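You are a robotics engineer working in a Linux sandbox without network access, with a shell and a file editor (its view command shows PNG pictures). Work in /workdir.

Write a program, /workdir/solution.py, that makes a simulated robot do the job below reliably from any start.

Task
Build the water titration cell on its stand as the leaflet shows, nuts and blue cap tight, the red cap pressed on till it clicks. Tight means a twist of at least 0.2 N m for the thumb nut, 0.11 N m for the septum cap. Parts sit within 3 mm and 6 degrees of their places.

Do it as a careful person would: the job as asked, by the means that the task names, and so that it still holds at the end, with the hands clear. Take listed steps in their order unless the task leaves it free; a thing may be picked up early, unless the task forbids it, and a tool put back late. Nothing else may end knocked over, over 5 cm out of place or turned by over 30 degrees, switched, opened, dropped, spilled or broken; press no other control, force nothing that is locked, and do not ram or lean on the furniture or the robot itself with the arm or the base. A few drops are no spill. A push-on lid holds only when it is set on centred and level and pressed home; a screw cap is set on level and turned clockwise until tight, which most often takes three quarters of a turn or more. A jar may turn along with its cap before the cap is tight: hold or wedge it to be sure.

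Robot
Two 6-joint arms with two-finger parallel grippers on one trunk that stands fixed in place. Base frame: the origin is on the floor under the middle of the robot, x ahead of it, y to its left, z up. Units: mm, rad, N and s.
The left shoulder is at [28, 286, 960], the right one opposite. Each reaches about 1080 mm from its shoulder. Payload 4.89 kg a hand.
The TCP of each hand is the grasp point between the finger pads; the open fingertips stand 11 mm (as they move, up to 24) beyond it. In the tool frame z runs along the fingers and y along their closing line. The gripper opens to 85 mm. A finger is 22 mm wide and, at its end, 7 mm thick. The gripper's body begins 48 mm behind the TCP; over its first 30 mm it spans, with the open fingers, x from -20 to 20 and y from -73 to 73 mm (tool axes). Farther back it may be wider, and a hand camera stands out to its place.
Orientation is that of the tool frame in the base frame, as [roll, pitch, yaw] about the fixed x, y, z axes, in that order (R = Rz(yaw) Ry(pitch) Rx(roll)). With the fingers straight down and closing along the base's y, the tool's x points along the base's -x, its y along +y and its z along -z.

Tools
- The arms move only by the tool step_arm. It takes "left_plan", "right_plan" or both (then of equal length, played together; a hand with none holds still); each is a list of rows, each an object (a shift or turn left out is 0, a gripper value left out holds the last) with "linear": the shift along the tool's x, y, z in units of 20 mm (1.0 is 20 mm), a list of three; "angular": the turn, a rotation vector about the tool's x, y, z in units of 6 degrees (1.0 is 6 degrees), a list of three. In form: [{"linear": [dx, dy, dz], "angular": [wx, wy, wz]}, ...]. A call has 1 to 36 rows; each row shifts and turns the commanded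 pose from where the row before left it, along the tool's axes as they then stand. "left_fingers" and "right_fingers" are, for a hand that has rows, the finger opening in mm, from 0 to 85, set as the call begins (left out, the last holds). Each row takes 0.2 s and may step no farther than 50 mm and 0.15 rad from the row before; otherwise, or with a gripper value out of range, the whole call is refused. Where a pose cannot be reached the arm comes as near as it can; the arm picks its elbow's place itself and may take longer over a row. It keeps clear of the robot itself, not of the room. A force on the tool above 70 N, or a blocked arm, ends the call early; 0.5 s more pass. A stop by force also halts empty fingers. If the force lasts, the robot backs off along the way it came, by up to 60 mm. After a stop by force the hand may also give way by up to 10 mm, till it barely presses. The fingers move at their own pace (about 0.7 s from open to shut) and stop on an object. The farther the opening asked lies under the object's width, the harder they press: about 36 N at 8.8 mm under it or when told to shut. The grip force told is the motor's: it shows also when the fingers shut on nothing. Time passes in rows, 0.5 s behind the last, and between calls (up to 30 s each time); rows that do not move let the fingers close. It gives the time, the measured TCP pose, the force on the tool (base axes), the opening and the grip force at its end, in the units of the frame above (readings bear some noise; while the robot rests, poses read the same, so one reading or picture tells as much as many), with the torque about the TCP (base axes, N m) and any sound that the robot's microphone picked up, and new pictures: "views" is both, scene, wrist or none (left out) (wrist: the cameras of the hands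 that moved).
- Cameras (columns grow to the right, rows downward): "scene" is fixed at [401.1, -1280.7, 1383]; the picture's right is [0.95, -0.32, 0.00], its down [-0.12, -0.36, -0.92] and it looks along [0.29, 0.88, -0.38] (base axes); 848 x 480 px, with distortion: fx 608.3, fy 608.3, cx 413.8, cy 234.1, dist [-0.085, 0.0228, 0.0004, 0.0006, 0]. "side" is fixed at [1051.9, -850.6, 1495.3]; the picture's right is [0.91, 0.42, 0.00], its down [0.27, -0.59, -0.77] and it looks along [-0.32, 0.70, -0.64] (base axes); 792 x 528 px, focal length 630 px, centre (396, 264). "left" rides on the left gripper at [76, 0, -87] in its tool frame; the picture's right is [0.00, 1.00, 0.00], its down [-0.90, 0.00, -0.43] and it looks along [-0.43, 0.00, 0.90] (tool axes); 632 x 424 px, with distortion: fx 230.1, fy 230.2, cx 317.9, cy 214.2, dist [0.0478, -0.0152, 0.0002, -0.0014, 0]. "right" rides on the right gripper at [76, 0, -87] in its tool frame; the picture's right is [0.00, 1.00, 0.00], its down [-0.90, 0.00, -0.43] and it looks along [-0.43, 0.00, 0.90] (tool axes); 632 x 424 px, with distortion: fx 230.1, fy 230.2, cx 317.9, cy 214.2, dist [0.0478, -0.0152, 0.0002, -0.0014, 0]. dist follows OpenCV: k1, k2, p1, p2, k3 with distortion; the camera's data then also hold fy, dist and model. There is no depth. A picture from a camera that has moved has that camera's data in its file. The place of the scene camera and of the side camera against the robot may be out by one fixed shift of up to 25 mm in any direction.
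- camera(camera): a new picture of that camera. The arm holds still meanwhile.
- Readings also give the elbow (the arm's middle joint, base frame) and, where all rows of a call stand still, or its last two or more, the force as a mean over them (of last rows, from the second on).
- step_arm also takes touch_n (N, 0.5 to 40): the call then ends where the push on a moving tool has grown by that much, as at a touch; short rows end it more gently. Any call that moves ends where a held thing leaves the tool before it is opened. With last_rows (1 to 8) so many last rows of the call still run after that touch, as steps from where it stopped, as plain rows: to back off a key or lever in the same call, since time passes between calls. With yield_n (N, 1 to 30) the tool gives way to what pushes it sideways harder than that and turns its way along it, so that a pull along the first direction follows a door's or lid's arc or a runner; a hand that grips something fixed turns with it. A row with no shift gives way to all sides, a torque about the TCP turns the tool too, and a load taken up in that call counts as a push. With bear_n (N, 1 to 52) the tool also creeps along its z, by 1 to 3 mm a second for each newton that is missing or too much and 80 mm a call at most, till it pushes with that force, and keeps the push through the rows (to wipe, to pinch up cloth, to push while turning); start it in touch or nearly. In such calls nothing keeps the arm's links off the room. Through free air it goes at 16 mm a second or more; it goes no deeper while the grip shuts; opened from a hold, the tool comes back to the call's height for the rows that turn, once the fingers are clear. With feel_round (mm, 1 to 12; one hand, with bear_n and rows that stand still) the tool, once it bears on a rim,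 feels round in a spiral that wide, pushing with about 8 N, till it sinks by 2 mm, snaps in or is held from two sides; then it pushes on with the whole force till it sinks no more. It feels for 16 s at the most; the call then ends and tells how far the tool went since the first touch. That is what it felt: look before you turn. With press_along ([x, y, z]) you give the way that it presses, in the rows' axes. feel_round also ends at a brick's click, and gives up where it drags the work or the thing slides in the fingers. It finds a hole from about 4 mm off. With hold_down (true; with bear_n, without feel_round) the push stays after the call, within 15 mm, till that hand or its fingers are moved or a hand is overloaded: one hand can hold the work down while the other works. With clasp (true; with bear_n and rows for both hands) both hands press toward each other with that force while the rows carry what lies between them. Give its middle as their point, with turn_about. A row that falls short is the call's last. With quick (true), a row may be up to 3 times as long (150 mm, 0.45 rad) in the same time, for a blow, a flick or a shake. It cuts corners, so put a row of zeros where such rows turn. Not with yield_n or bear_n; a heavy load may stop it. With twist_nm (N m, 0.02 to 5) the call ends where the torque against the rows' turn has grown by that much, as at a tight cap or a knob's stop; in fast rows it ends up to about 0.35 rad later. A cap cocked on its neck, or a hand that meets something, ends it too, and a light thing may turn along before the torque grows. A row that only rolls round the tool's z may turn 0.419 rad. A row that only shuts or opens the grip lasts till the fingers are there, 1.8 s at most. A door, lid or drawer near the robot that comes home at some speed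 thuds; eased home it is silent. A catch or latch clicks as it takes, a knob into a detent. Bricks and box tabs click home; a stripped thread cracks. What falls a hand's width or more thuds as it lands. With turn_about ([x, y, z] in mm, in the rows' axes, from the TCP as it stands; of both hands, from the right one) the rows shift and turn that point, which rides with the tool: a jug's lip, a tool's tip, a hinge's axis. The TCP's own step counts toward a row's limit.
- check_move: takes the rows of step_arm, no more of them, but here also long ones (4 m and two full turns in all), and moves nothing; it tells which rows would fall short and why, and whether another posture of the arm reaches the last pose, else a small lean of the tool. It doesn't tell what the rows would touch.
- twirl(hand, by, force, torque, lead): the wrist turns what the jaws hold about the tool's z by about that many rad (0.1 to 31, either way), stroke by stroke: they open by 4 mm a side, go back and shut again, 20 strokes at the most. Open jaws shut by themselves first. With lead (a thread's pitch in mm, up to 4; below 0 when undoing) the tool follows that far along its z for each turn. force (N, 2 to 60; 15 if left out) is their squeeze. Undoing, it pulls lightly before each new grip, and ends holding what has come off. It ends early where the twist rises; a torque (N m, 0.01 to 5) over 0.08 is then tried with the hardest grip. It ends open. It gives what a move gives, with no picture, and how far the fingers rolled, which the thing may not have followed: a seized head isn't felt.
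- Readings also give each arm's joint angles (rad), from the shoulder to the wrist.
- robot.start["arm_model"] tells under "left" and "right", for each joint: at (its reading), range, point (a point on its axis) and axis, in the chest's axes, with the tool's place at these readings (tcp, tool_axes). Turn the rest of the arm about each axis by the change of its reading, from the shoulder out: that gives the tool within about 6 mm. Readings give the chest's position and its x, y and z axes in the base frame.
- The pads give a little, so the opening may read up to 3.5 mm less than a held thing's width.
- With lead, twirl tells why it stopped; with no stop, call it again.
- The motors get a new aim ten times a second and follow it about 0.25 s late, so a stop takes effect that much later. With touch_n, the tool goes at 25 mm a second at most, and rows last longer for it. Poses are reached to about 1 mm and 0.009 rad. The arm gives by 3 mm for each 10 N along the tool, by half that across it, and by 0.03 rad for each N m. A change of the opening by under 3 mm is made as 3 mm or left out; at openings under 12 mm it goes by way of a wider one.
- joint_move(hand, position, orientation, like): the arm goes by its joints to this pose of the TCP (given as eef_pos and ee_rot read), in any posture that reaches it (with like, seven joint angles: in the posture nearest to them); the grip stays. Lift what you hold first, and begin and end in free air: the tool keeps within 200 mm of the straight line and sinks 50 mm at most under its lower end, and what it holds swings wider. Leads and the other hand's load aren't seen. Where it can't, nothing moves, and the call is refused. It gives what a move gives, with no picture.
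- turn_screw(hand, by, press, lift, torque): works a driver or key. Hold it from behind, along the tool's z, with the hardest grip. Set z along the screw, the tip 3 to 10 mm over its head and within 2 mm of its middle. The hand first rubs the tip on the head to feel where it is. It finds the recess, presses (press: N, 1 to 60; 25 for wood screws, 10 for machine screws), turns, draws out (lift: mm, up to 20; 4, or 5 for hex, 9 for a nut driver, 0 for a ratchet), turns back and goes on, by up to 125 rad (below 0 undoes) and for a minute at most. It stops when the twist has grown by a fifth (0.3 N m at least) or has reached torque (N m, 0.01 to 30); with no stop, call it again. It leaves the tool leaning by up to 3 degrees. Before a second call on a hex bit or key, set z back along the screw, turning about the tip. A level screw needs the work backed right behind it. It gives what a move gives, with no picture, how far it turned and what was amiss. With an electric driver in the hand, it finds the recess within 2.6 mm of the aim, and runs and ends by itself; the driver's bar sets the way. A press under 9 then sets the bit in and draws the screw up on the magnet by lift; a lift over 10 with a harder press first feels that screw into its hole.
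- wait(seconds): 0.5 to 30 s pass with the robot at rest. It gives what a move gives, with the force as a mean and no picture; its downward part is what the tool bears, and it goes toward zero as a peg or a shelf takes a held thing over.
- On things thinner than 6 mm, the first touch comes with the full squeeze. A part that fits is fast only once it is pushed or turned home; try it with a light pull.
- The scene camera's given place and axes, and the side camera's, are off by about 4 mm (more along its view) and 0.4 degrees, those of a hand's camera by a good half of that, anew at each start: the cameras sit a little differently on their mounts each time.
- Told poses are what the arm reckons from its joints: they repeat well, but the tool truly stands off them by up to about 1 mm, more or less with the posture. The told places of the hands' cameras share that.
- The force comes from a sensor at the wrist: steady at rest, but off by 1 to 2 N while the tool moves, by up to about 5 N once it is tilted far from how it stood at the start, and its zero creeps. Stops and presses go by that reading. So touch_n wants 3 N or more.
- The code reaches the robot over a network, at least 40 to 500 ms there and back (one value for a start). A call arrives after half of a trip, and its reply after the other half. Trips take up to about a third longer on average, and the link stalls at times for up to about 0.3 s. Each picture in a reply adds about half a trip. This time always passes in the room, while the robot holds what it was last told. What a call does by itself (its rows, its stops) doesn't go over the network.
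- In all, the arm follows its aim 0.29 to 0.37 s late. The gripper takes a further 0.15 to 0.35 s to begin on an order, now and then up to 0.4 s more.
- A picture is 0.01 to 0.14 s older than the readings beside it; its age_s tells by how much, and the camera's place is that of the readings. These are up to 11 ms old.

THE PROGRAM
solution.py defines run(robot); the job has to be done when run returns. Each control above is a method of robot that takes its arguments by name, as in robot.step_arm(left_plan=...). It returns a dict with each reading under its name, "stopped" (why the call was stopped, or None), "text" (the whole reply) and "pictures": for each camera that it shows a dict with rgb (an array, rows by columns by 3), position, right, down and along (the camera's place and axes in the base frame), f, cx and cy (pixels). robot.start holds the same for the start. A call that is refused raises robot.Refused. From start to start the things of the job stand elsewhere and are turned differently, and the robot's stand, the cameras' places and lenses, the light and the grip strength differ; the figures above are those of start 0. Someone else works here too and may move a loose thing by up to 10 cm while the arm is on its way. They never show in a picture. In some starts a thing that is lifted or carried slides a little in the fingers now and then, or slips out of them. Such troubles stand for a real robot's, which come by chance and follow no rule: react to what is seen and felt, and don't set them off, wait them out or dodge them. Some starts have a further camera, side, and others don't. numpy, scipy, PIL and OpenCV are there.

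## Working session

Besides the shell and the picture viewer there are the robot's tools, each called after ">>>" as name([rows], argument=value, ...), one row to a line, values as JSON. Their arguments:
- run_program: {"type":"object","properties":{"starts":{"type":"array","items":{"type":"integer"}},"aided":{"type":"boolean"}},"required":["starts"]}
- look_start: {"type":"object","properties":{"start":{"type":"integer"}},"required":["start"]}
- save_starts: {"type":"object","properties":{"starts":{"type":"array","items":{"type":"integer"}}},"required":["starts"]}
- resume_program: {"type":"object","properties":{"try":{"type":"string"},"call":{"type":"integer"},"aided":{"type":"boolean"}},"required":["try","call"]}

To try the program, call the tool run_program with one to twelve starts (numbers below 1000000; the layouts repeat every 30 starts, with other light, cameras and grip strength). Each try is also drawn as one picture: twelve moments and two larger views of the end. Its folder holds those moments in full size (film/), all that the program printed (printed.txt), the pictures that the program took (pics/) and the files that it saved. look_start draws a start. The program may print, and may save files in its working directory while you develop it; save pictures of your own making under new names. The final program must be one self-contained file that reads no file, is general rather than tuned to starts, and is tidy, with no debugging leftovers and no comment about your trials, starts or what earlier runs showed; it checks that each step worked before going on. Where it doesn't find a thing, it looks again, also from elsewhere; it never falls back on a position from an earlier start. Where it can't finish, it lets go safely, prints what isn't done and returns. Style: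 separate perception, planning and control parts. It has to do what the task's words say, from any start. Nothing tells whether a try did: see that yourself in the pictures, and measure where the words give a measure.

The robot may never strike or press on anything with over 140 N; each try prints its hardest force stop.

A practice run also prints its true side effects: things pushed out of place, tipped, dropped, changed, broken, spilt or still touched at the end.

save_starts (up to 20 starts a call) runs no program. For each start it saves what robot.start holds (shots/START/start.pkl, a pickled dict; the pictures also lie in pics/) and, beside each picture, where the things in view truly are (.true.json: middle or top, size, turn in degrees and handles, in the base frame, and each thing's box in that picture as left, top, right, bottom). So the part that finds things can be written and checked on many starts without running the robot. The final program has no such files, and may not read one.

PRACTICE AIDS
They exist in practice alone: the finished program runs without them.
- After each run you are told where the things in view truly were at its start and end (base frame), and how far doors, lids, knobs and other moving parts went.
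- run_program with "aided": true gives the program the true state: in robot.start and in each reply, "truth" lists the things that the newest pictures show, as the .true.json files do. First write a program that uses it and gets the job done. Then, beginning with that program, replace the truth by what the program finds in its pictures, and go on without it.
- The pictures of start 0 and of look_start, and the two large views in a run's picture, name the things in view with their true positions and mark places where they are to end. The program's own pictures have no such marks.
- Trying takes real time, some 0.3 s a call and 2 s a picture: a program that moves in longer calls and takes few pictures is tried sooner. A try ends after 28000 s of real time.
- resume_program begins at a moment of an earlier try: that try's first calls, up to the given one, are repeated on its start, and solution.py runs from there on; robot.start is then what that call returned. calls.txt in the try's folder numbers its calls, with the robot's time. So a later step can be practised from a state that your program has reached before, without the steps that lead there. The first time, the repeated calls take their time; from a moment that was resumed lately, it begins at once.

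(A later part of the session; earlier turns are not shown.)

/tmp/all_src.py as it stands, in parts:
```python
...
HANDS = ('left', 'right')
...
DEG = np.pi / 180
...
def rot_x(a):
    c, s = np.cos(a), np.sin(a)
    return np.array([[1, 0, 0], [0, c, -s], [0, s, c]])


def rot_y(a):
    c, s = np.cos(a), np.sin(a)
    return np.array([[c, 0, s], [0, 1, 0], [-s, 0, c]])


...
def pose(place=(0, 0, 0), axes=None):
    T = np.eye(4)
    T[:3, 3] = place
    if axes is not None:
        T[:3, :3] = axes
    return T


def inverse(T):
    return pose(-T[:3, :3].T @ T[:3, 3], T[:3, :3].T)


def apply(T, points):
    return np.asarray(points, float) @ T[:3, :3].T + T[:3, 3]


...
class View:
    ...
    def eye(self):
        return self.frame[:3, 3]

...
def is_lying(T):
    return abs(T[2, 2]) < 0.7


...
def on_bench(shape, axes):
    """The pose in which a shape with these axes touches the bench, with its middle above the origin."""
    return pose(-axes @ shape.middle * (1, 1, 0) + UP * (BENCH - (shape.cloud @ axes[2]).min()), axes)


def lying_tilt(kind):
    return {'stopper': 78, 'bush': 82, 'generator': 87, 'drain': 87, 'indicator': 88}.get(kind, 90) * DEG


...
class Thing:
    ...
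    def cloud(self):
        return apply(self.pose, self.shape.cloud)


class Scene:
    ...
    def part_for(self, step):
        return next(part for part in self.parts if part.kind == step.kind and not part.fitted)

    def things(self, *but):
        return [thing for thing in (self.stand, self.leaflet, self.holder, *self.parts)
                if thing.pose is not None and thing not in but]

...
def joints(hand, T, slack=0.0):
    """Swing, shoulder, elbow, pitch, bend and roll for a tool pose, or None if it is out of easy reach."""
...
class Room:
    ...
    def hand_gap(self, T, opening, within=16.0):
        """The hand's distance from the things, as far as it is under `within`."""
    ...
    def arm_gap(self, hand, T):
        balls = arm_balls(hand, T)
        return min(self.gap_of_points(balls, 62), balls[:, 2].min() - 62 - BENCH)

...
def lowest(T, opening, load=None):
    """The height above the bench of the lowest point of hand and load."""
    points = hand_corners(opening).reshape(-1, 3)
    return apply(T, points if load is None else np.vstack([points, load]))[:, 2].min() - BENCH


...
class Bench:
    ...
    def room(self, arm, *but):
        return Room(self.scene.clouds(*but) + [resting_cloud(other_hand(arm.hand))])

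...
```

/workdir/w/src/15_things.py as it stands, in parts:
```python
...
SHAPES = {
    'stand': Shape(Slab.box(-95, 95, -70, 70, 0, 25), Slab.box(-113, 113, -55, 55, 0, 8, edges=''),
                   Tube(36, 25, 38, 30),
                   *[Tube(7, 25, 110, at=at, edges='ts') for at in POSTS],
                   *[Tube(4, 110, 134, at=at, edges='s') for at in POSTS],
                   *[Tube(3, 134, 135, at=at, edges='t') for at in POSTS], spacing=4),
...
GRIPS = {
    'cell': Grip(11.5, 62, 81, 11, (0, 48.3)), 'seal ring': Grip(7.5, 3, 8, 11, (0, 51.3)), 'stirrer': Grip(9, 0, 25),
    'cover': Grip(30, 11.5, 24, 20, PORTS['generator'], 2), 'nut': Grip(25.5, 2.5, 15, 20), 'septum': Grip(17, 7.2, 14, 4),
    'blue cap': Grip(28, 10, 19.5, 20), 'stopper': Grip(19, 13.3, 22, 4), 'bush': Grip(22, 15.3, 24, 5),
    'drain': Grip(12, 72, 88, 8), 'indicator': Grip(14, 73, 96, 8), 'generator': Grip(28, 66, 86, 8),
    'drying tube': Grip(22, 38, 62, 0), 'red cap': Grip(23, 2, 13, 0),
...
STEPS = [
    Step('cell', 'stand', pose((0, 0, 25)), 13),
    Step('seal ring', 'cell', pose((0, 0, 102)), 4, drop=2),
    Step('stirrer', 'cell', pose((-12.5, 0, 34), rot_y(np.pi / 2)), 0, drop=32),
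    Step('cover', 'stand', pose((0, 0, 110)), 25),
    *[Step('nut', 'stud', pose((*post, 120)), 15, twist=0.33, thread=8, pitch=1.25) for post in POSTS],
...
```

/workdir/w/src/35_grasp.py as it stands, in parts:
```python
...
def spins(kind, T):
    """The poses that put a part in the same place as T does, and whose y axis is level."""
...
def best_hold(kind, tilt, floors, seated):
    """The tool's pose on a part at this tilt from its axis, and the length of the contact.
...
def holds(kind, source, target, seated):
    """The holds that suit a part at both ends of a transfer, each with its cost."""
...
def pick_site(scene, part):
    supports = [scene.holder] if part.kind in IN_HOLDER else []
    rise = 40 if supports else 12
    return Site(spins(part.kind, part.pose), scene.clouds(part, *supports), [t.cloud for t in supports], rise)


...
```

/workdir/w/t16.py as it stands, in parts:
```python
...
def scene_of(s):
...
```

>>> run_program(starts=[0,2,25,13])

```text
start 0: the program ran to its end; ended at 1591 s after 687 calls; force stops 0; side effects: none; picture: runs/019_start0/film.png
truly, at the start (base frame, mm): titration cell middle [769.0, 54.0, 780.0], turned 117.0 degrees; cell stirrer middle [814.0, -247.0, 745.0], turned -116.0 degrees; seal ring middle [1048.0, 291.0, 744.0], turned 91.0 degrees; cell cover middle [736.0, 237.0, 752.0], turned 3.0 degrees; septum middle [865.0, -424.0, 771.0], turned -105.0 degrees; electrode bush middle [687.0, -181.0, 752.0], turned -177.0 degrees; bored stopper middle [793.0, -457.0, 751.0], turned 2.0 degrees; indicator electrode middle [917.0, -414.0, 794.0], turned -105.0 degrees; drain tube middle [904.0, -459.0, 788.0], turned -105.0 degrees; generator electrode middle [702.0, -257.0, 783.0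], turned 89.0 degrees; drying tube middle [997.0, -81.0, 775.0], turned -42.0 degrees; thumb nut middle [876.0, -236.0, 747.0], turned 155.0 degrees; thumb nut middle [773.0, -177.0, 747.0], turned 141.0 degrees; septum cap middle [989.0, -218.0, 750.0], turned -38.0 degrees; drying tube cap middle [712.0, -110.0, 746.0], turned 175.0 degrees; electrode holder middle [899.0, -386.0, 755.0], turned -105.0 degrees
truly, at the end (base frame, mm): titration cell middle [869.0, -80.0, 806.0], turned 108.0 degrees; cell stirrer middle [881.0, -85.0, 775.0], turned -80.0 degrees; seal ring middle [870.0, -81.0, 846.0], turned 74.0 degrees; cell cover middle [869.0, -80.0, 862.0], turned -90.0 degrees; septum middle [849.0, -59.0, 875.0], turned -74.0 degrees; electrode bush middle [687.0, -181.0, 752.0], turned -177.0 degrees; bored stopper middle [862.0, -286.0, 751.0], turned -33.0 degrees; indicator electrode middle [917.0, -414.0, 794.0], turned -105.0 degrees; drain tube middle [904.0, -459.0, 788.0], turned -105.0 degrees; generator electrode middle [702.0, -257.0, 783.0], turned 89.0 degrees; drying tube middle [997.0, -81.0, 775.0], turned -42.0 degrees; thumb nut middle [900.0, -8.0, 868.0], turned -141.0 degrees; thumb nut middle [900.0, -152.0, 868.0], turned 135.0 degrees; septum cap middle [849.0, -59.0, 876.0], turned 28.0 degrees; drying tube cap middle [712.0, -110.0, 746.0], turned 175.0 degrees; electrode holder middle [899.0, -386.0, 755.0], turned -105.0 degrees

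start 2: the program ran to its end; ended at 1454 s after 621 calls; force stops 0; side effects: none; picture: runs/019_start2/film.png
truly, at the start (base frame, mm): titration cell middle [907.0, 165.0, 780.0], turned -128.0 degrees; cell stirrer middle [612.0, 85.0, 745.0], turned -175.0 degrees; seal ring middle [898.0, 346.0, 744.0], turned -1.0 degrees; cell cover middle [700.0, 281.0, 752.0], turned 119.0 degrees; septum middle [866.0, -381.0, 771.0], turned -74.0 degrees; electrode bush middle [618.0, -7.0, 752.0], turned 53.0 degrees; bored stopper middle [702.0, 11.0, 751.0], turned 163.0 degrees; indicator electrode middle [905.0, -346.0, 794.0], turned -74.0 degrees; drain tube middle [917.0, -391.0, 788.0], turned -74.0 degrees; generator electrode middle [710.0, -242.0, 783.0], turned 137.0 degrees; drying tube middle [733.0, -337.0, 775.0], turned 98.0 degrees; thumb nut middle [683.0, -56.0, 747.0], turned -10.0 degrees; thumb nut middle [703.0, -135.0, 747.0], turned 140.0 degrees; septum cap middle [625.0, -139.0, 750.0], turned -55.0 degrees; drying tube cap middle [660.0, -205.0, 746.0], turned 167.0 degrees
truly, at the end (base frame, mm): titration cell middle [820.0, -31.0, 806.0], turned -141.0 degrees; cell stirrer middle [833.0, -38.0, 775.0], turned 85.0 degrees; seal ring middle [819.0, -31.0, 846.0], turned -30.0 degrees; cell cover middle [820.0, -30.0, 862.0], turned -90.0 degrees; septum middle [799.0, -10.0, 875.0], turned -59.0 degrees; electrode bush middle [841.0, -51.0, 872.0], turned 37.0 degrees; bored stopper middle [799.0, -50.0, 873.0], turned -150.0 degrees; indicator electrode middle [840.0, -51.0, 867.0], turned -61.0 degrees; drain tube middle [799.0, -50.0, 858.0], turned -14.0 degrees; generator electrode middle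 [840.0, -10.0, 857.0], turned 106.0 degrees; drying tube middle [840.0, -10.0, 917.0], turned 113.0 degrees; thumb nut middle [850.0, -102.0, 868.0], turned 10.0 degrees; thumb nut middle [850.0, 42.0, 868.0], turned 174.0 degrees; septum cap middle [799.0, -9.0, 876.0], turned -12.0 degrees; drying tube cap middle [840.0, -10.0, 951.0], turned 164.0 degrees; leaflet middle [1135.0, 11.0, 873.0], turned -85.0 degrees

start 25: the program ran to its end; ended at 1528 s after 589 calls; force stops 0; side effects: none; picture: runs/019_start25/film.png
truly, at the start (base frame, mm): titration cell middle [749.0, -438.0, 780.0], turned -85.0 degrees; cell stirrer middle [548.0, -642.0, 745.0], turned -168.0 degrees; seal ring middle [973.0, -405.0, 744.0], turned -41.0 degrees; cell cover middle [622.0, -269.0, 752.0], turned 159.0 degrees; septum middle [351.0, -634.0, 771.0], turned -147.0 degrees; electrode bush middle [321.0, -773.0, 752.0], turned 65.0 degrees; bored stopper middle [432.0, -469.0, 751.0], turned -94.0 degrees; indicator electrode middle [397.0, -661.0, 794.0], turned -147.0 degrees; drain tube middle [357.0, -685.0, 788.0], turned -147.0 degrees; generator electrode middle [416.0, -410.0, 783.0], turned -21.0 degrees; drying tube middle [497.0, -439.0, 775.0], turned -102.0 degrees; thumb nut middle [597.0, -688.0, 747.0], turned -49.0 degrees; thumb nut middle [618.0, -632.0, 747.0], turned -81.0 degrees; septum cap middle [231.0, -580.0, 750.0], turned 13.0 degrees; drying tube cap middle [261.0, -706.0, 746.0], turned 15.0 degrees; beaker middle [418.0, -1096.0, 787.0], turned -115.0 degrees
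truly, at the end (base frame, mm): titration cell middle [594.0, -495.0, 806.0], turned -84.0 degrees; cell stirrer middle [599.0, -500.0, 775.0], turned -134.0 degrees; seal ring middle [594.0, -495.0, 846.0], turned -71.0 degrees; cell cover middle [594.0, -495.0, 862.0], turned -135.0 degrees; septum middle [594.0, -466.0, 875.0], turned -100.0 degrees; electrode bush middle [595.0, -524.0, 873.0], turned 108.0 degrees; bored stopper middle [565.0, -495.0, 874.0], turned -35.0 degrees; indicator electrode middle [594.0, -524.0, 867.0], turned -115.0 degrees; drain tube middle [565.0, -495.0, 859.0], turned -66.0 degrees; generator electrode middle [623.0, -495.0, 857.0], turned -9.0 degrees; drying tube middle [623.0, -496.0, 917.0], turned -102.0 degrees; thumb nut middle [666.0, -465.0, 868.0], turned -25.0 degrees; thumb nut middle [564.0, -567.0, 868.0], turned -79.0 degrees; septum cap middle [594.0, -466.0, 876.0], turned 117.0 degrees; drying tube cap middle [623.0, -496.0, 951.0], turned 75.0 degrees; leaflet middle [768.0, -751.0, 873.0], turned -133.0 degrees

start 13: the program crashed; ended at 774 s after 402 calls; force stops 0; side effects: none; picture: runs/019_start13/film.png
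truly, at the start (base frame, mm): titration cell middle [874.0, 294.0, 780.0], turned 152.0 degrees; cell stirrer middle [690.0, 44.0, 745.0], turned -59.0 degrees; seal ring middle [855.0, 499.0, 744.0], turned -90.0 degrees; cell cover middle [688.0, 264.0, 752.0], turned -67.0 degrees; septum middle [725.0, -247.0, 771.0], turned -96.0 degrees; electrode bush middle [625.0, 126.0, 752.0], turned 7.0 degrees; bored stopper middle [932.0, -301.0, 751.0], turned -13.0 degrees; indicator electrode middle [775.0, -230.0, 794.0], turned -96.0 degrees; drain tube middle [769.0, -276.0, 788.0], turned -96.0 degrees; generator electrode middle [940.0, -95.0, 783.0], turned -45.0 degrees; drying tube middle [867.0, -80.0, 751.0], turned 179.0 degrees; thumb nut middle [680.0, 121.0, 747.0], turned -30.0 degrees; thumb nut middle [1042.0, -194.0, 747.0], turned 65.0 degrees; septum cap middle [623.0, -100.0, 750.0], turned -71.0 degrees; drying tube cap middle [852.0, -237.0, 746.0], turned -25.0 degrees; electrode holder middle [753.0, -204.0, 755.0], turned -96.0 degrees
truly, at the end (base frame, mm): titration cell middle [821.0, 70.0, 806.0], turned 138.0 degrees; cell stirrer middle [826.0, 71.0, 775.0], turned -92.0 degrees; seal ring middle [821.0, 70.0, 846.0], turned -121.0 degrees; cell cover middle [820.0, 70.0, 862.0], turned -90.0 degrees; septum middle [725.0, -247.0, 771.0], turned -96.0 degrees; electrode bush middle [625.0, 126.0, 752.0], turned 7.0 degrees; bored stopper middle [932.0, -301.0, 751.0], turned -13.0 degrees; indicator electrode middle [775.0, -230.0, 794.0], turned -96.0 degrees; drain tube middle [769.0, -276.0, 788.0], turned -96.0 degrees; generator electrode middle [940.0, -95.0, 783.0], turned -45.0 degrees; drying tube middle [867.0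, -80.0, 751.0], turned 179.0 degrees; thumb nut middle [680.0, 121.0, 747.0], turned -30.0 degrees; thumb nut middle [850.0, 142.0, 869.0], turned 7.0 degrees; septum cap middle [623.0, -100.0, 750.0], turned -71.0 degrees; drying tube cap middle [852.0, -237.0, 746.0], turned -25.0 degrees; leaflet middle [1124.0, 142.0, 873.0], turned -91.0 degrees
Traceback (most recent call last):
  File "solution.py", line 1743, in run
    job.build()
    ~~~~~~~~~^^
  File "solution.py", line 1684, in build
    self.recover()
    ~~~~~~~~~~~~^^
  File "solution.py", line 1680, in build
    self.fit(step)
    ~~~~~~~~^^^^^^
  File "solution.py", line 1657, in fit
    self.screw(arm, part, step, place)
    ~~~~~~~~~~^^^^^^^^^^^^^^^^^^^^^^^^
  File "solution.py", line 1627, in screw
    raise Trouble(f'the {part.kind} does not get tight')
<run_path>.Trouble: the nut does not get tight
```

```bash
cd /workdir; echo "--- 2"; grep -E "PLAN|STAGE|LEFT|TOP|TROUBLE|stroke .* True|seen" runs/019_start2/log.txt | cut -c1-130 | sed -n '12,200p'
```

```text
--- 2
   LEFT cover 24.5 of 25
   LEFT after feeling 0.4 [-1.53 -3.45 24.08]
PLAN nut left 2.1 tilt 0 hold [ 0.    0.   26.46] 35.5
   seen nut [-0.26 -0.16 -0.  ] 0.65
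   LEFT nut 13.2 of 15
   LEFT after feeling 7.9 [-0.93  0.61  5.3 ]
  stroke 24 False left 2.7 twist -0.2 [ 0.13 -1.01 -0.39] True
  stroke 25 True left 2.7 twist 0.32 [-0.06  0.14  0.3 ] True
   TOP nut -0.1
   TOP pressed -0.1 [-0.6 -0.6  1.6] False
PLAN nut right 2.8 tilt 0 hold [ 0.    0.   26.46] 35.5
   seen nut [-0.47  0.62  0.  ] 0.73
   LEFT nut 14.4 of 15
   LEFT after feeling 8.3 [-1.22 -2.18  6.1 ]
   LEFT nut 14.5 of 15
   LEFT after feeling 8.1 [-2.2  -2.65  6.4 ]
   LEFT nut 13.8 of 15
   LEFT after feeling 8.5 [-0.89 -1.34  5.3 ]
  stroke 24 False left 1.2 twist -0.21 [-0.06 -0.89 -0.17] True
  stroke 25 True left 0.9 twist 0.39 [ 0.14 -0.63 -0.11] True
   TOP nut 0.4
   TOP pressed 0.4 [-0.4  0.5  1.3] False
PLAN septum right 2.4 tilt 0 hold [ 0.    0.   31.57] 27
   seen septum [-0.46 -0.06 -0.  ] 0.67
   LEFT septum 0.5 of 6
   TOP septum 0.3
   TOP pressed -0.1 [-0.91 -0.39 19.69] False
PLAN blue cap right 2.3 tilt 0 hold [ 0.    0.   33.74] 38
   seen blue cap [-0.14  0.19 -0.  ] 0.78
   LEFT blue cap 9.3 of 17
  stroke 11 False left 1.5 twist -0.14 [-1.16  0.13 -0.29] True
  stroke 12 True left 1.1 twist 0.19 [-0.08 -0.2  -0.04] True
   TOP blue cap 1.5
   TOP pressed 1.5 [-0.55  0.27  1.85] False
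PLAN stopper right 2.4 tilt 0 hold [ 0.    0.   37.58] 29
   seen stopper [-0.49  0.52 -0.  ] 0.71
   LEFT stopper 9.0 of 12
   LEFT after feeling 3.4 [-0.69  1.05  5.55]
   TOP stopper 3.2
   TOP pressed 0.0 [-3.5  -2.89 46.83] False
PLAN bush right 2.2 tilt 0 hold [ 0.    0.   39.44] 32
   seen bush [-0.86  0.35 -0.  ] 0.73
   LEFT bush 12.7 of 14
   LEFT after feeling 9.3 [-1.96  1.77  3.31]
   TOP bush 9.6
   TOP pressed -0.0 [-3.28 -1.46 46.46] False
PLAN drain right 2.1 tilt 0 hold [ 0.   0.  96.6] 22
   seen drain [-0.24 -0.96  0.  ] 0.55
   LEFT drain 0.6 of 70
   TOP drain 0.3
   TOP pressed -0.1 [-3.21 -1.04 23.83] False
PLAN indicator right 1.6 tilt 0 hold [ 0.    0.   97.51] 24
   seen indicator [ 0.35  0.45 -0.  ] 0.48
   LEFT indicator 2.5 of 70
   LEFT after feeling 2.6 [-0.65  1.27 -0.13]
   TOP indicator 2.1
   TOP pressed 1.9 [-1.22  0.56 22.87] False
PLAN generator right 4.1 tilt 8 hold [-4.3   0.   90.51] 38
   seen generator [ 0.54  0.45 -0.08] 0.72
   LEFT generator 34.8 of 62
   LEFT after feeling 2.8 [ 8.14  1.68 31.07]
   TOP generator 3.1
   TOP pressed 2.9 [-0.18  0.14 23.7 ] False
PLAN drying tube right 2.7 tilt 8 hold [-3.36  0.   62.4 ] 32
   seen drying tube [-1.09  0.38  0.15] 0.69
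   LEFT drying tube 0.8 of 16
   TOP drying tube 0.8
   TOP pressed 0.7 [-0.75 -0.78 24.04] False
PLAN red cap right 3.1 tilt 8 hold [ 1.65  0.   26.86] 33
   seen red cap [-0.08  0.04  0.01] 0.8
   LEFT red cap 2.0 of 8
   TOP red cap 2.2
   TOP pressed 0.2 [-0.56 -0.65 47.05] True
```

```bash
cd /workdir && echo "--- 0"; sed -n '/done7/,$p' runs/019_start0/log.txt | grep -E "PLAN|STAGE|LEFT|TOP|TROUBLE|seen|locate" | cut -c1-150 | head -40; echo "--- 13"; grep -E "PLAN nut|stroke|TROUBLE" runs/019_start13/log.txt | cut -c1-100 | head -40
```

```text
--- 0
PLAN stopper right 2.4 tilt 0 hold [ 0.    0.   37.58] 29
   seen stopper [-0.46 -0.19  0.  ] 0.72
TROUBLE the right arm did not get through: stopped in row 15 (right hand): the held thing left the tool; the commanded pose is now the measured one
   locate stopper [(0.6, array([ 862., -287.,  762.]), -1.0), (0.39, array([ 863., -287.,  740.]), 1.0)]
TROUBLE there is no way to grip the stopper
TROUBLE there is no way to grip the stopper
TROUBLE there is no way to grip the stopper
--- 13
PLAN nut right 6.9 tilt 30 hold [-2.98  0.   28.75] 35.5
  stroke 0 False left 7.7 twist 0.02 [ 6.07  5.85 -2.45] False
  stroke 1 False left 10.0 twist 0.03 [1.26 8.47 0.19] False
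  stroke 2 False left 9.0 twist 0.03 [-4.    4.79  1.48] False
  stroke 3 False left 7.9 twist 0.01 [-4.39  1.52  1.85] False
  stroke 4 False left 8.2 twist 0.01 [0.91 1.37 0.17] False
  stroke 5 False left 8.3 twist 0.04 [ 6.47 -2.62 -0.04] False
  stroke 6 False left 9.2 twist 0.04 [ 9.99 -4.91  0.75] False
  stroke 7 False left 8.6 twist 0.03 [14.62 -4.84  0.7 ] False
  stroke 8 False left 7.9 twist 0.04 [14.76 -9.31 -0.08] False
  stroke 9 False left 7.6 twist 0.04 [10.74 -8.49 -0.03] False
  stroke 10 False left 7.5 twist 0.07 [ 5.64 -8.21  0.08] False
  stroke 11 False left 7.0 twist 0.08 [-2.61 -6.44  0.53] False
  stroke 12 False left 7.0 twist 0.13 [-14.59  -4.     0.2 ] False
  stroke 13 True left 5.4 twist 0.07 [-18.01   3.03   0.73] False
  stroke 14 False left 6.2 twist 0.11 [-0.87  0.53  1.06] True
  stroke 15 True left 5.5 twist 0.05 [-8.37  2.22  0.04] True
  stroke 16 False left 4.7 twist 0.11 [-16.98   9.28  -0.13] False
  stroke 17 True left 5.8 twist 0.07 [-19.12  14.53   0.29] False
  stroke 18 False left 5.2 twist 0.04 [-5.48 -1.62  1.61] True
  stroke 19 True left 2.9 twist -0.0 [6.05 2.06 0.38] True
  stroke 20 False left 4.8 twist 0.06 [11.37  8.84 -0.08] False
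  stroke 21 False left 4.0 twist 0.03 [ 4.83  5.11 -0.02] False
  stroke 22 False left 2.8 twist 0.03 [6.62 6.83 0.24] False
  stroke 23 False left 3.5 twist 0.04 [0.35 5.44 0.12] False
  stroke 24 False left 3.3 twist 0.04 [ 2.18 -1.07  0.02] False
  stroke 25 False left 2.3 twist -0.0 [ 1.02 -4.89  0.02] False
  stroke 26 False left 2.5 twist 0.02 [ 7.4  -7.59 -0.08] False
  stroke 27 False left 2.3 twist 0.04 [ 9.83 -7.47  0.37] False
  stroke 28 False left 2.1 twist 0.05 [ 9.68 -9.41  0.01] False
  stroke 29 False left 0.8 twist 0.04 [ 7.5  -7.18  0.21] False
  stroke 30 False left 1.2 twist 0.08 [ 0.51 -5.39  0.17] False
  stroke 31 False left 1.2 twist 0.07 [-3.85 -0.21  0.54] False
  stroke 32 False left 0.8 twist -0.01 [ 1.39  0.17 -0.12] True
  stroke 33 True left -0.1 twist 0.04 [-12.62   1.27   0.17] True
  stroke 34 False left -0.8 twist 0.09 [-20.51   3.96   0.08] False
  stroke 35 False left 0.3 twist -0.01 [-0.74  1.    0.73] True
  stroke 36 True left -0.0 twist 0.05 [-0.16  5.31 -0.07] True
TROUBLE the nut does not get tight
```

```bash
cd /workdir && sed -n '/hover4/,/stroke 9 /p' runs/019_start13/log.txt | cut -c1-150 | head -56
```

```text
== checkpoint hover4 call 110 cpu 15
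   shot 22
   in hand [array([1.4, 0. , 0. ]), array([-3.6, -0.1,  2.3])] [array([0., 0., 0.]), array([-0.,  3.,  0.])] [0.46 0.53]
   mark [0.88 0.37] 0.05 0.82
   mark [1.82 0.22] 0.05 0.28
   #112 222s r [848.8 136.9 929.5] off [ 0.4  0.4 -0.4] F [-0.3 -0.3 -1.4] T [ 0.13 -0.03  0.02] w 24.0 34.3 {'touch_n': 6}  
   #113 224s r [849.3 135.4 929.1] off [ 0.7 -0.1 -0.6] F [-0.6 -0.5 -1.4] T [ 0.14 -0.09 -0.01] w 24.0 35.2 {'touch_n': 6}  
   #114 225s r [849.2 135.5 908. ] off [ 0.6  0.  -0.4] F [-0.1 -0.7 -0.1] T [0.08 0.01 0.04] w 24.0 35.0 {'touch_n': 4}  
   #115 226s r [848.5 137.  907.8] off [-0.   1.1 -0.3] F [ 0.  -0.8 -1.3] T [ 0.18 -0.02  0.06] w 24.0 34.6 {'touch_n': 6}  
   #116 228s r [849.  135.7 907.7] off [-0.1  0.9 -0.3] F [-0.2 -1.5 -0.3] T [ 0.19 -0.01  0.05] w 24.0 35.1 {'touch_n': 6}  
   #117 229s r [849.1 136.4 901.2] off [ 0.   1.6 16.2] F [-2.   1.5 -0.8] T [0.16 0.04 0.04] w 24.0 34.9 {'touch_n': 4} stopped in row 5 (right hand)
   LEFT nut 12.5 of 15
   #118 234s r [848.6 136.6 896.7] off [-0.5  0.2 -4.5] F [-2.   0.4  6.5] T [ 0.17 -0.07  0.01] w 24.0 34.8 {'feel_round': 3, 'bear_n': 8, 'press_alo
   LEFT after feeling 8.0 [2.25 0.53 3.9 ]
   #119 235s r [848.2 136.1 898.7] off [-0.  -0.3 -0.2] F [-0.2 -1.1 -1. ] T [ 0.19 -0.02  0.04] w 24.0 34.5   
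   #120 239s r [844.8 143.  896.5] off [ 0.1  0.9 -0.7] F [ 5.8  5.6 -3.1] T [ 0.06 -0.06  0.16] w 24.0 35.1 {'twist_nm': 0.16, 'fingers': 0.0}  
   #121 242s r [844.8 143.2 896.4] off [ 0.1  1.1 -0.8] F [-0.3 -0.2 -0.6] T [ 0.04 -0.1   0.1 ] w 33.2 0.1 {'fingers': 32.5}  
  stroke 0 False left 7.7 twist 0.02 [ 6.07  5.85 -2.45] False
   #122 245s r [848.4 135.5 900.2] off [-0.6 -1.1  1.8] F [-0.8 -1.  -1.3] T [ 0.25 -0.1   0.03] w 33.2 0.0   
   #123 249s r [843.7 143.1 898.7] off [-1.8  0.5  1.8] F [1.  8.1 0. ] T [0.24 0.04 0.2 ] w 24.0 34.1 {'twist_nm': 0.16, 'fingers': 0.0}  
   #124 252s r [843.7 143.1 898.7] off [-1.8  0.5  1.8] F [-0.3 -0.4 -0.2] T [ 0.1  -0.05  0.11] w 33.2 0.1 {'fingers': 32.5}  
  stroke 1 False left 10.0 twist 0.03 [1.26 8.47 0.19] False
   #125 255s r [850.5 135.2 898. ] off [ 1.4 -2.3 -0.1] F [-0.8 -0.9 -0.4] T [ 0.2  -0.03  0.06] w 33.2 0.0   
   #126 259s r [844.4 143.2 897.7] off [-1.2 -0.3  1.1] F [-3.9  3.4  0.6] T [0.31 0.12 0.21] w 24.0 34.7 {'twist_nm': 0.16, 'fingers': 0.0}  
   #127 261s r [844.5 143.  897.7] off [-1.1 -0.5  1.1] F [ 0.1 -1.4 -0.9] T [ 0.19 -0.05  0.16] w 33.2 0.1 {'fingers': 32.5}  
  stroke 2 False left 9.0 twist 0.03 [-4.    4.79  1.48] False
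   #128 264s r [851.2 136.2 897. ] off [ 2.7 -1.8 -0.8] F [-0.5 -0.6 -0.5] T [ 0.16 -0.06  0.05] w 33.2 0.0   
   #129 269s r [845.2 143.  896.6] off [ 0.2 -1.   0.3] F [-5.1  0.2  2.2] T [0.34 0.14 0.19] w 24.0 34.7 {'twist_nm': 0.16, 'fingers': 0.0}  
   #130 271s r [845.2 143.  896.6] off [ 0.2 -1.   0.3] F [-0.7 -1.3  0.4] T [ 0.18 -0.1   0.17] w 33.2 0.0 {'fingers': 32.5}  
  stroke 3 False left 7.9 twist 0.01 [-4.39  1.52  1.85] False
   #131 275s r [849.7 136.8 897.2] off [ 1.8 -1.4 -0.2] F [-0.6 -0.4 -0.6] T [ 0.14 -0.02  0.03] w 33.2 0.0   
   #132 279s r [845.6 142.8 896.9] off [ 1.2 -1.4 -0.6] F [ 1.2  0.8 -0.5] T [-0.05  0.05  0.13] w 24.0 34.5 {'twist_nm': 0.16, 'fingers': 0.0}  
   #133 281s r [845.6 142.7 896.9] off [ 1.2 -1.5 -0.6] F [ 0.3 -0.6 -0.7] T [ 0.11 -0.07  0.12] w 33.2 0.1 {'fingers': 32.5}  
  stroke 4 False left 8.2 twist 0.01 [0.91 1.37 0.17] False
   #134 285s r [848.1 138.7 897.5] off [0.1 0.4 0.4] F [-0.6 -1.3 -0.8] T [ 0.27 -0.02  0.04] w 33.2 0.1   
   #135 289s r [846.4 142.8 897. ] off [ 1.9 -1.5 -0.1] F [ 6.6 -3.8 -0.8] T [ 0.11 -0.14  0.18] w 24.0 35.9 {'twist_nm': 0.16, 'fingers': 0.0}  
   #136 291s r [846.4 142.7 897. ] off [ 1.9 -1.6 -0.1] F [ 0.1 -1.2 -0.8] T [ 0.17 -0.08  0.15] w 33.2 0.1 {'fingers': 32.5}  
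  stroke 5 False left 8.3 twist 0.04 [ 6.47 -2.62 -0.04] False
   #137 295s r [847.  140.1 898. ] off [-1.8  2.1  1.2] F [-0.6 -1.  -0.5] T [ 0.19 -0.05  0.02] w 33.2 0.1   
   #138 299s r [847.8 142.3 897.9] off [ 2.5 -1.7  1.1] F [ 9.6 -5.9  0.9] T [ 0.02 -0.23  0.16] w 24.0 34.9 {'twist_nm': 0.16, 'fingers': 0.0}  
   #139 301s r [847.8 142.2 897.9] off [ 2.5 -1.8  1.1] F [-0.4 -1.   0.2] T [ 0.13 -0.1   0.14] w 33.2 0.1 {'fingers': 32.5}  
  stroke 6 False left 9.2 twist 0.04 [ 9.99 -4.91  0.75] False
   #140 305s r [845.5 141.7 897.3] off [-4.5  4.2  0.8] F [ 0.2 -1.3 -0.7] T [0.22 0.   0.04] w 33.2 0.4   
   #141 309s r [847.6 142.2 897.3] off [ 1.1 -1.3  0.8] F [14.4 -5.8  0.9] T [-0.05 -0.27  0.14] w 24.0 34.9 {'twist_nm': 0.16, 'fingers': 0.0}  
   #142 311s r [847.6 142.  897.3] off [ 1.1 -1.5  0.8] F [-0.2 -1.   0.2] T [ 0.13 -0.06  0.13] w 33.2 0.0 {'fingers': 32.5}  
  stroke 7 False left 8.6 twist 0.03 [14.62 -4.84  0.7 ] False
   #143 315s r [846.2 142.3 896.7] off [-5.5  5.4  0.5] F [ 0.4 -1.1 -0.7] T [0.19 0.04 0.08] w 33.2 0.1   
   #144 319s r [848.7 142.3 896.7] off [ 0.5 -0.6  0.5] F [ 14.4 -10.8  -0.8] T [-0.03 -0.35  0.16] w 24.0 34.4 {'twist_nm': 0.16, 'fingers': 0.0}  
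   #145 322s r [848.2 142.6 896.6] off [-0.  -0.3  0.4] F [-0.4 -1.5 -0.7] T [ 0.18 -0.12  0.15] w 33.2 0.0 {'fingers': 32.5}  
  stroke 8 False left 7.9 twist 0.04 [14.76 -9.31 -0.08] False
   #146 325s r [848.4 141.9 896.2] off [-5.1  6.   0.3] F [ 0.1 -0.5 -0.5] T [0.1  0.01 0.06] w 33.2 0.0   
   #147 330s r [849.2 142.  896.2] off [-0.8  0.1  0.3] F [ 10.2 -10.6  -1. ] T [ 0.01 -0.42  0.22] w 24.0 34.5 {'twist_nm': 0.16, 'fingers': 0.0}  
   #148 332s r [849.4 141.7 896.3] off [-0.6 -0.2  0.4] F [-0.5 -2.1 -1. ] T [ 0.25 -0.13  0.21] w 33.2 0.1 {'fingers': 32.5}  
  stroke 9 False left 7.6 twist 0.04 [10.74 -8.49 -0.03] False
```

```bash
cd /workdir && sed -n '/hover5/,/stroke 1 /p' runs/019_start2/log.txt | cut -c1-250 | head -44;  sed -n '/PLAN stopper/,/locate/p' runs/019_start0/log.txt | cut -c1-200 | sed -n '9,20p'
```

```text
== checkpoint hover5 call 213 cpu 17
   shot 25
   in hand [array([ 0.1, -0.1, -0. ]), array([-1.1, -0.1,  0.1])] [array([0., 0., 0.]), array([0., 6., 0.])] [0.57 0.6 ]
   mark [0.96 2.16] -1.13 0.64
   mark [1.11 2.03] -1.13 0.27
   #215 513s r [ 848.6 -102.5  925.3] off [ 0.4  0.2 -0.1] F [ 0.3  0.4 -0.9] T [-0.09  0.05  0.  ] w 24.2 43.8 {'touch_n': 6}  
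   #216 514s r [ 847.1 -102.4  925. ] off [ 0.  -0.1 -0.1] F [ 0.8  0.2 -1.1] T [-0.05  0.11 -0.01] w 24.2 43.7 {'touch_n': 6}  
   #217 516s r [ 847.  -102.6  905.3] off [-0.1 -0.3  0.2] F [-0.1  0.  -0.7] T [-0.03 -0.01  0.01] w 24.2 43.3 {'touch_n': 4}  
   #218 517s r [ 847.8 -102.1  904.9] off [ 0.2 -0.3  0.1] F [ 0.2 -0.2 -0.8] T [0.   0.   0.01] w 24.2 44.4 {'touch_n': 6}  
   #219 518s r [ 847.8 -102.2  904.8] off [ 0.6 -0.4 -0.1] F [ 0.8  0.3 -1.1] T [-0.06  0.1   0.01] w 24.2 43.8 {'touch_n': 6}  
   #220 520s r [ 847.7 -102.1  900.4] off [ 0.5 -0.3 18.3] F [ 0.9 -0.3  0.2] T [0.   0.12 0.01] w 24.2 44.3 {'touch_n': 4} stopped in row 5 (right hand): touch 
   LEFT nut 14.4 of 15
   #221 523s r [ 850.2 -102.1  894.3] off [ 2.5  0.  -6.1] F [ 1.2 -0.8  4.6] T [-0.04  0.03  0.01] w 24.2 44.0 {'feel_round': 3, 'bear_n': 8, 'press_along': [0.0, -0.0, 1.0]} stopped in row 2 (right hand): it sank and bears again, or is held from tw
   LEFT after feeling 8.3 [-1.22 -2.18  6.1 ]
   #222 524s r [ 850.3 -101.7  896.8] off [-0.1  0.5  0.6] F [ 0.1  0.  -1.7] T [-0.02  0.    0.  ] w 24.2 43.3   
   #223 526s r [ 850.4 -101.7  924.9] off [ 0.   0.5 -0.5] F [ 0.4 -0.2 -1.7] T [-0.04  0.05 -0.01] w 24.2 43.9   
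   shot 26
   in hand [array([ 0. , -0.1, -0. ]), array([-1.1, -0.1,  0.1])] [array([0., 0., 0.]), array([0., 6., 0.])] [0.56 0.61]
   mark [1.03 2.01] -1.09 0.62
   mark [-0.06  2.53] -1.09 0.16
   #225 527s r [ 848.1 -102.6  925. ] off [ 0.1 -0.4  0.1] F [ 0.9  0.  -1.6] T [-0.04  0.12  0.  ] w 24.2 43.9 {'touch_n': 6}  
   #226 529s r [ 848.3 -102.5  904.4] off [ 0.3 -0.3 -0.5] F [ 0.5  0.1 -0.8] T [-0.05  0.07  0.01] w 24.2 43.5 {'touch_n': 4}  
   #227 530s r [ 847.8 -101.8  905.3] off [ 0.7 -0.  -0.2] F [ 0.6 -0.3 -1.3] T [0.01 0.08 0.  ] w 24.2 43.7 {'touch_n': 6}  
   #228 531s r [ 847.  -102.4  905.2] off [ 0.2 -0.4  0. ] F [ 0.6  0.  -0.7] T [-0.03  0.08  0.01] w 24.2 43.9 {'touch_n': 6}  
   #229 533s r [ 846.8 -102.6  900.5] off [ 0.  -0.6 18.5] F [0.9 0.2 0.2] T [-0.07  0.11 -0.01] w 24.2 43.4 {'touch_n': 4} stopped in row 5 (right hand): touch 
   LEFT nut 14.5 of 15
   #230 538s r [ 850.2 -102.   894.1] off [ 3.4  0.6 -6.4] F [ 0.4 -0.2  6. ] T [0.03 0.05 0.02] w 24.2 43.9 {'feel_round': 4, 'bear_n': 8, 'press_along': [0.0, -0.0, 1.0]} stopped in row 2 (right hand): it sank and bears again, or is held from two s
   LEFT after feeling 8.1 [-2.2  -2.65  6.4 ]
   #231 539s r [ 850.2 -102.   896.7] off [ 0.   0.  -0.1] F [ 0.7 -0.5 -0.9] T [0.06 0.1  0.01] w 24.2 43.7   
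   #232 541s r [ 850.4 -101.8  925.8] off [ 0.2  0.2 -0.3] F [ 0.  -0.2 -1.7] T [0.02 0.01 0.  ] w 24.2 44.0   
   shot 27
   in hand [array([ 0.2, -0. ,  0. ]), array([-0.9, -0. ,  0.1])] [array([0., 0., 0.]), array([ 0.,  6., -0.])] [0.57 0.63]
   mark [0.59 2.14] -1.12 0.64
   mark [-1.    2.47] -1.12 0.13
   #234 542s r [ 848.2 -102.6  926.1] off [ 0.3 -0.5  0.3] F [ 0.7 -0.2 -1.4] T [0.01 0.09 0.  ] w 24.2 43.8 {'touch_n': 6}  
   #235 543s r [ 846.9 -101.3  925.7] off [-0.3  0.   0.6] F [ 0.9 -0.5 -1.5] T [0.05 0.11 0.  ] w 24.2 43.4 {'touch_n': 6}  
   #236 545s r [ 846.7 -101.3  904.7] off [-0.5  0.   0.3] F [ 0.4  0.  -0.9] T [-0.04  0.03  0.01] w 24.2 44.0 {'touch_n': 4}  
   #237 546s r [ 847.7 -102.   904.9] off [-0.2 -0.2  0.2] F [ 0.3  0.1 -0.6] T [-0.05  0.03  0.01] w 24.2 43.5 {'touch_n': 6}  
   #238 547s r [ 847.7 -102.1  905.5] off [ 0.1 -0.5  0.7] F [ 0.7  0.  -0.5] T [-0.03  0.08  0.01] w 24.2 43.4 {'touch_n': 6}  
   #239 549s r [ 848.6 -102.2  899.8] off [ 1.  -0.6 18.5] F [ 1.4 -0.1 -0.2] T [-0.02 -0.02  0.01] w 24.2 43.6 {'touch_n': 4} stopped in row 5 (right hand): touch 
   LEFT nut 13.8 of 15
   #240 553s r [ 850.2 -102.1  894.5] off [ 1.6  0.1 -5.3] F [ 3.4 -0.5  5.4] T [0.   0.06 0.  ] w 24.2 43.8 {'feel_round': 5, 'bear_n': 8, 'press_along': [0.0, 0.0, 1.0]} stopped in row 2 (right hand): it sank and bears again, or is held from two si
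   LEFT after feeling 8.5 [-0.89 -1.34  5.3 ]
   #241 554s r [ 850.2 -102.1  894.5] off [-0.7  0.1 -2.5] F [-4.4 -1.  -3.9] T [0. 0. 0.] w 24.2 44.0   
   #653 1519s r [ 793.1 -458.1  780.9] off [-0.4 -0.1  0.1] F [-1.  -0.6  0.6] T [ 0.1  -0.13  0.01] w 28.7 0.1 {'touch_n': 6}  
   #654 1521s r [ 793.  -457.9  777.9] off [-0.5  0.1  0.4] F [-0.5 -1.2  0.5] T [ 0.18 -0.08  0.01] w 28.7 0.0 {'touch_n': 3}  
   #655 1523s r [ 793.  -457.9  777.9] off [-0.5  0.1  0.4] F [-0.6 -1.   0.7] T [ 0.17 -0.09  0.01] w 18.3 35.9 {'fingers': 0.0}  
   #656 1524s r [ 793.  -458.1  792.5] off [-0.5 -0.1  0. ] F [ 0.4 -0.3  0.4] T [0.02 0.06 0.  ] w 18.3 35.2   
   #657 1528s r [ 856.9 -157.8  933.7] off [  6.8 -57.   -3.2] F [-0.4 -0.7  0.5] T [ 0.12 -0.06  0.01] w 0.0 28.9  stopped in row 15 (right hand): the held thing left the tool ['heard: thud']
TROUBLE the right arm did not get through: stopped in row 15 (right hand): the held thing left the tool; the commanded pose is now the measured one
   #658 1531s r [ 856.7 -157.9  933.6] off [-0.2 -0.1 -0.1] F [-0.4 -0.9  0.6] T [ 0.12 -0.04  0.01] w 6.1 0.1 {'fingers': 6.0}  
   #659 1533s r [ 856.7 -158.   978.5] off [-0.2 -0.2 -0.2] F [-0.   0.1  0.1] T [-0.04  0.05 -0.01] w 6.1 0.0   
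   #660 1538s r [ 401.  -540.8 1100.2] off [ 1.  -0.8  0.2] F [-0.2 -0.7  0.4] T [0.08 0.02 0.  ] w 6.1 0.0   
   #661 1543s l [777.2 319.6 972.4] off [-0.5 -0.4 -0.6] F [ 0.3 -0.5  0. ] T [ 0.02 -0.06  0.03] w 84.7 0.0 {'fingers': 85.0}  
   shot 36
   #663 1546s l [934.8 320.5 973.2] off [ 0.2 -0.7  0.2] F [-0.6 -0.3  0.4] T [ 0.01 -0.11  0.01] w 84.7 0.0 {'fingers': 85.0}  
```

```bash
cd /workdir/w && cat > t19.py <<'E'
from t16 import *
for kind in ('bush','stopper','nut','red cap','blue cap','septum','drying tube','generator','indicator','drain'):
    sh=SHAPES[kind]; up=on_bench(sh,np.eye(3)); inv=on_bench(sh,rot_x(np.pi)); ly=on_bench(sh,rot_y(lying_tilt(kind)))
    for name,A,B in (('inv>ly',inv,ly),('ly>up',ly,up),('ly>ly',ly,ly)):
        out=[]
        for a in spins(kind,A)[:2 if is_lying(A) else 1]:
            for b in spins(kind,B)[:2 if is_lying(B) else 1]:
                for c,h in holds(kind,a,b,False):
                    out.append((round(c,1),[round(np.arcsin(-(T@h)[2,0])/DEG) for T in (a,b)]))
        print(kind,name,sorted(out)[:4])
E
python3 t19.py
```

```text
bush inv>ly []
bush ly>up [(np.float64(3.4), [-52, 30]), (np.float64(3.4), [-44, 38]), (np.float64(3.4), [-37, 45]), (np.float64(3.4), [-30, 52])]
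bush ly>ly [(np.float64(0.7), [0, 0]), (np.float64(0.7), [0, 0]), (np.float64(1.2), [-8, -8]), (np.float64(1.2), [-8, -8])]
stopper inv>ly []
stopper ly>up [(np.float64(3.3), [-56, 22]), (np.float64(3.3), [-48, 30]), (np.float64(3.3), [-40, 38]), (np.float64(3.3), [-33, 45])]
stopper ly>ly [(np.float64(0.7), [0, 0]), (np.float64(0.7), [0, 0]), (np.float64(1.2), [-8, -8]), (np.float64(1.2), [-8, -8])]
nut inv>ly [(np.float64(4.1), [-52, 38]), (np.float64(4.1), [52, -38]), (np.float64(4.4), [-45, 45]), (np.float64(4.4), [45, -45])]
nut ly>up [(np.float64(3.7), [-38, 52]), (np.float64(3.7), [38, -52]), (np.float64(3.9), [-52, 38]), (np.float64(3.9), [-45, 45])]
nut ly>ly [(np.float64(0.5), [0, 0]), (np.float64(0.5), [0, 0]), (np.float64(1.0), [-8, -8]), (np.float64(1.0), [-8, -8])]
red cap inv>ly [(np.float64(5.1), [-52, 38]), (np.float64(5.1), [52, -38])]
red cap ly>up [(np.float64(4.2), [-38, 52]), (np.float64(4.2), [38, -52]), (np.float64(4.6), [-52, 38]), (np.float64(4.6), [-45, 45])]
red cap ly>ly [(np.float64(0.5), [0, 0]), (np.float64(0.5), [0, 0]), (np.float64(1.1), [-8, -8]), (np.float64(1.1), [-8, -8])]
blue cap inv>ly [(np.float64(4.5), [-52, 38]), (np.float64(4.5), [52, -38]), (np.float64(5.4), [-38, 52]), (np.float64(5.7), [-45, 45])]
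blue cap ly>up [(np.float64(3.6), [-52, 38]), (np.float64(3.6), [-45, 45]), (np.float64(3.6), [-38, 52]), (np.float64(3.6), [38, -52])]
blue cap ly>ly [(np.float64(0.6), [0, 0]), (np.float64(0.6), [0, 0]), (np.float64(1.2), [-8, -8]), (np.float64(1.2), [-8, -8])]
septum inv>ly []
septum ly>up [(np.float64(5.1), [-52, 38]), (np.float64(5.1), [52, -38]), (np.float64(5.7), [-45, 45]), (np.float64(5.7), [45, -45])]
septum ly>ly [(np.float64(0.9), [0, 0]), (np.float64(0.9), [0, 0]), (np.float64(1.4), [-8, -8]), (np.float64(1.4), [-8, -8])]
drying tube inv>ly [(np.float64(3.4), [-52, 38]), (np.float64(3.4), [-45, 45]), (np.float64(3.4), [-38, 52]), (np.float64(3.4), [38, -52])]
drying tube ly>up [(np.float64(3.4), [-52, 38]), (np.float64(3.4), [-45, 45]), (np.float64(3.4), [-38, 52]), (np.float64(3.4), [38, -52])]
drying tube ly>ly [(np.float64(0.3), [0, 0]), (np.float64(0.3), [0, 0]), (np.float64(0.8), [-8, -8]), (np.float64(0.8), [-8, -8])]
generator inv>ly [(np.float64(3.5), [-55, 38]), (np.float64(3.5), [-48, 45]), (np.float64(3.5), [48, -45]), (np.float64(3.5), [55, -38])]
generator ly>up [(np.float64(3.2), [-49, 38]), (np.float64(3.2), [-42, 45]), (np.float64(3.2), [-35, 52]), (np.float64(3.2), [35, -52])]
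generator ly>ly [(np.float64(0.3), [0, 0]), (np.float64(0.3), [0, 0]), (np.float64(0.8), [-8, -8]), (np.float64(0.8), [-8, -8])]
indicator inv>ly [(np.float64(3.8), [-54, 38]), (np.float64(3.8), [54, -38]), (np.float64(3.9), [-47, 45]), (np.float64(3.9), [-40, 52])]
indicator ly>up [(np.float64(3.7), [-50, 38]), (np.float64(3.7), [-43, 45]), (np.float64(3.7), [-36, 52]), (np.float64(3.7), [36, -52])]
indicator ly>ly [(np.float64(0.3), [0, 0]), (np.float64(0.3), [0, 0]), (np.float64(0.8), [-8, -8]), (np.float64(0.8), [-8, -8])]
drain inv>ly [(np.float64(6.3), [-41, 52]), (np.float64(6.3), [41, -52])]
drain ly>up [(np.float64(3.9), [-49, 38]), (np.float64(3.9), [-42, 45]), (np.float64(3.9), [-35, 52]), (np.float64(3.9), [35, -52])]
drain ly>ly [(np.float64(0.4), [0, 0]), (np.float64(0.4), [0, 0]), (np.float64(0.9), [-8, -8]), (np.float64(0.9), [-8, -8])]
```

```bash
cd /workdir/w && cat > t20.py <<'E'
from t16 import *
HC={'left':0,'right':0}
for s,kind in ((7,'bush'),(27,'bush'),(27,'drying tube'),(3,'stirrer')):
    sc=scene_of(s)
    for st in STEPS:
        p=sc.part_for(st)
        if st.kind==kind: break
        p.pose=sc.stand.pose@st.place; p.fitted=True
    print(s,kind,'at',p.middle,'axis',p.pose[:3,2],'in stand',apply(inverse(sc.stand.pose),p.middle),[(t.kind,round(cdist(t.cloud,p.cloud).min())) for t in sc.things(p) if cdist(t.cloud,p.cloud).min()<90])
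    src=pick_site(sc,p)
    for T in src.poses:
        for hand in HANDS:
            out=[]
            for tilt in (0,15,-15,30,-30,45,-45):
                lean=np.arctan2(-T[2,0],T[2,2]); h,c=best_hold(kind,lean+tilt*DEG,[(T[2,:3],(p.shape.cloud@T[2,:3]).min())],False)
                G=T@h; w=GRIPS[kind].width+5
                out.append(f"{tilt}:{'J' if joints(hand,G) is None else ''}{'A' if src.room.arm_gap(hand,G)<12 else ''}{'H' if src.room.hand_gap(G,w)<1.5 else ''}{'L' if lowest(G,w)<0.6 else ''}")
            print('  ',hand,' '.join(out))
E
python3 t20.py
```

```text
7 bush at [805.  53. 751.] axis [-0.99  0.16  0.  ] in stand [-133.  -15.   11.] [('stand', 10)]
   left 0:JH 15:JH -15:JH 30:JH -30:JH 45:JH -45:JH
   right 0:H 15:JH -15:H 30:JH -30:H 45:JH -45:H
   left 0:H 15:H -15:H 30:H -30:JH 45:H -45:JH
   right 0:H 15:H -15:JH 30:H -30:JH 45:H -45:JH
27 bush at [ 838. -170.  750.] axis [ 0.96 -0.14  0.24] in stand [140.  18.  10.] [('stand', 17), ('holder', 33)]
   left 0:JH 15:JH -15:JH 30:H -30:J 45:H -45:JH
   right 0:H 15:H -15:H 30:H -30:J 45:H -45:JH
   left 0:JH 15:J -15:JH 30:J -30:H 45:JH -45:H
   right 0:H 15: -15:H 30:J -30:H 45:JH -45:H
27 drying tube at [723. -34. 751.] axis [0.79 0.62 0.  ] in stand [  4. -97.  11.] [('stand', 1), ('cell', 40), ('seal ring', 83), ('red cap', 35), ('drain', 78), ('stirrer', 63)]
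   left 0:H 15:H -15:H 30:H -30:H 45:H -45:H
   right 0:H 15:H -15:H 30:H -30:JH 45:H -45:JH
   left 0:H 15:H -15:H 30:H -30:H 45:H -45:H
   right 0:H 15:H -15:H 30:JH -30:H 45:JH -45:H
3 stirrer at [782.  190.  744.5] axis [-0.96 -0.29  0.  ] in stand [-120.   -38.     4.5] [('stand', 1)]
   left 0:H 15:H -15:H 30:H -30:H 45:JH -45:H
   right 0:JH 15:JH -15:H 30:JH -30:H 45:JH -45:H
   left 0:H 15:H -15:H 30:H -30:H 45:H -45:JH
   right 0:JH 15:H -15:JH 30:H -30:JH 45:H -45:JH
```

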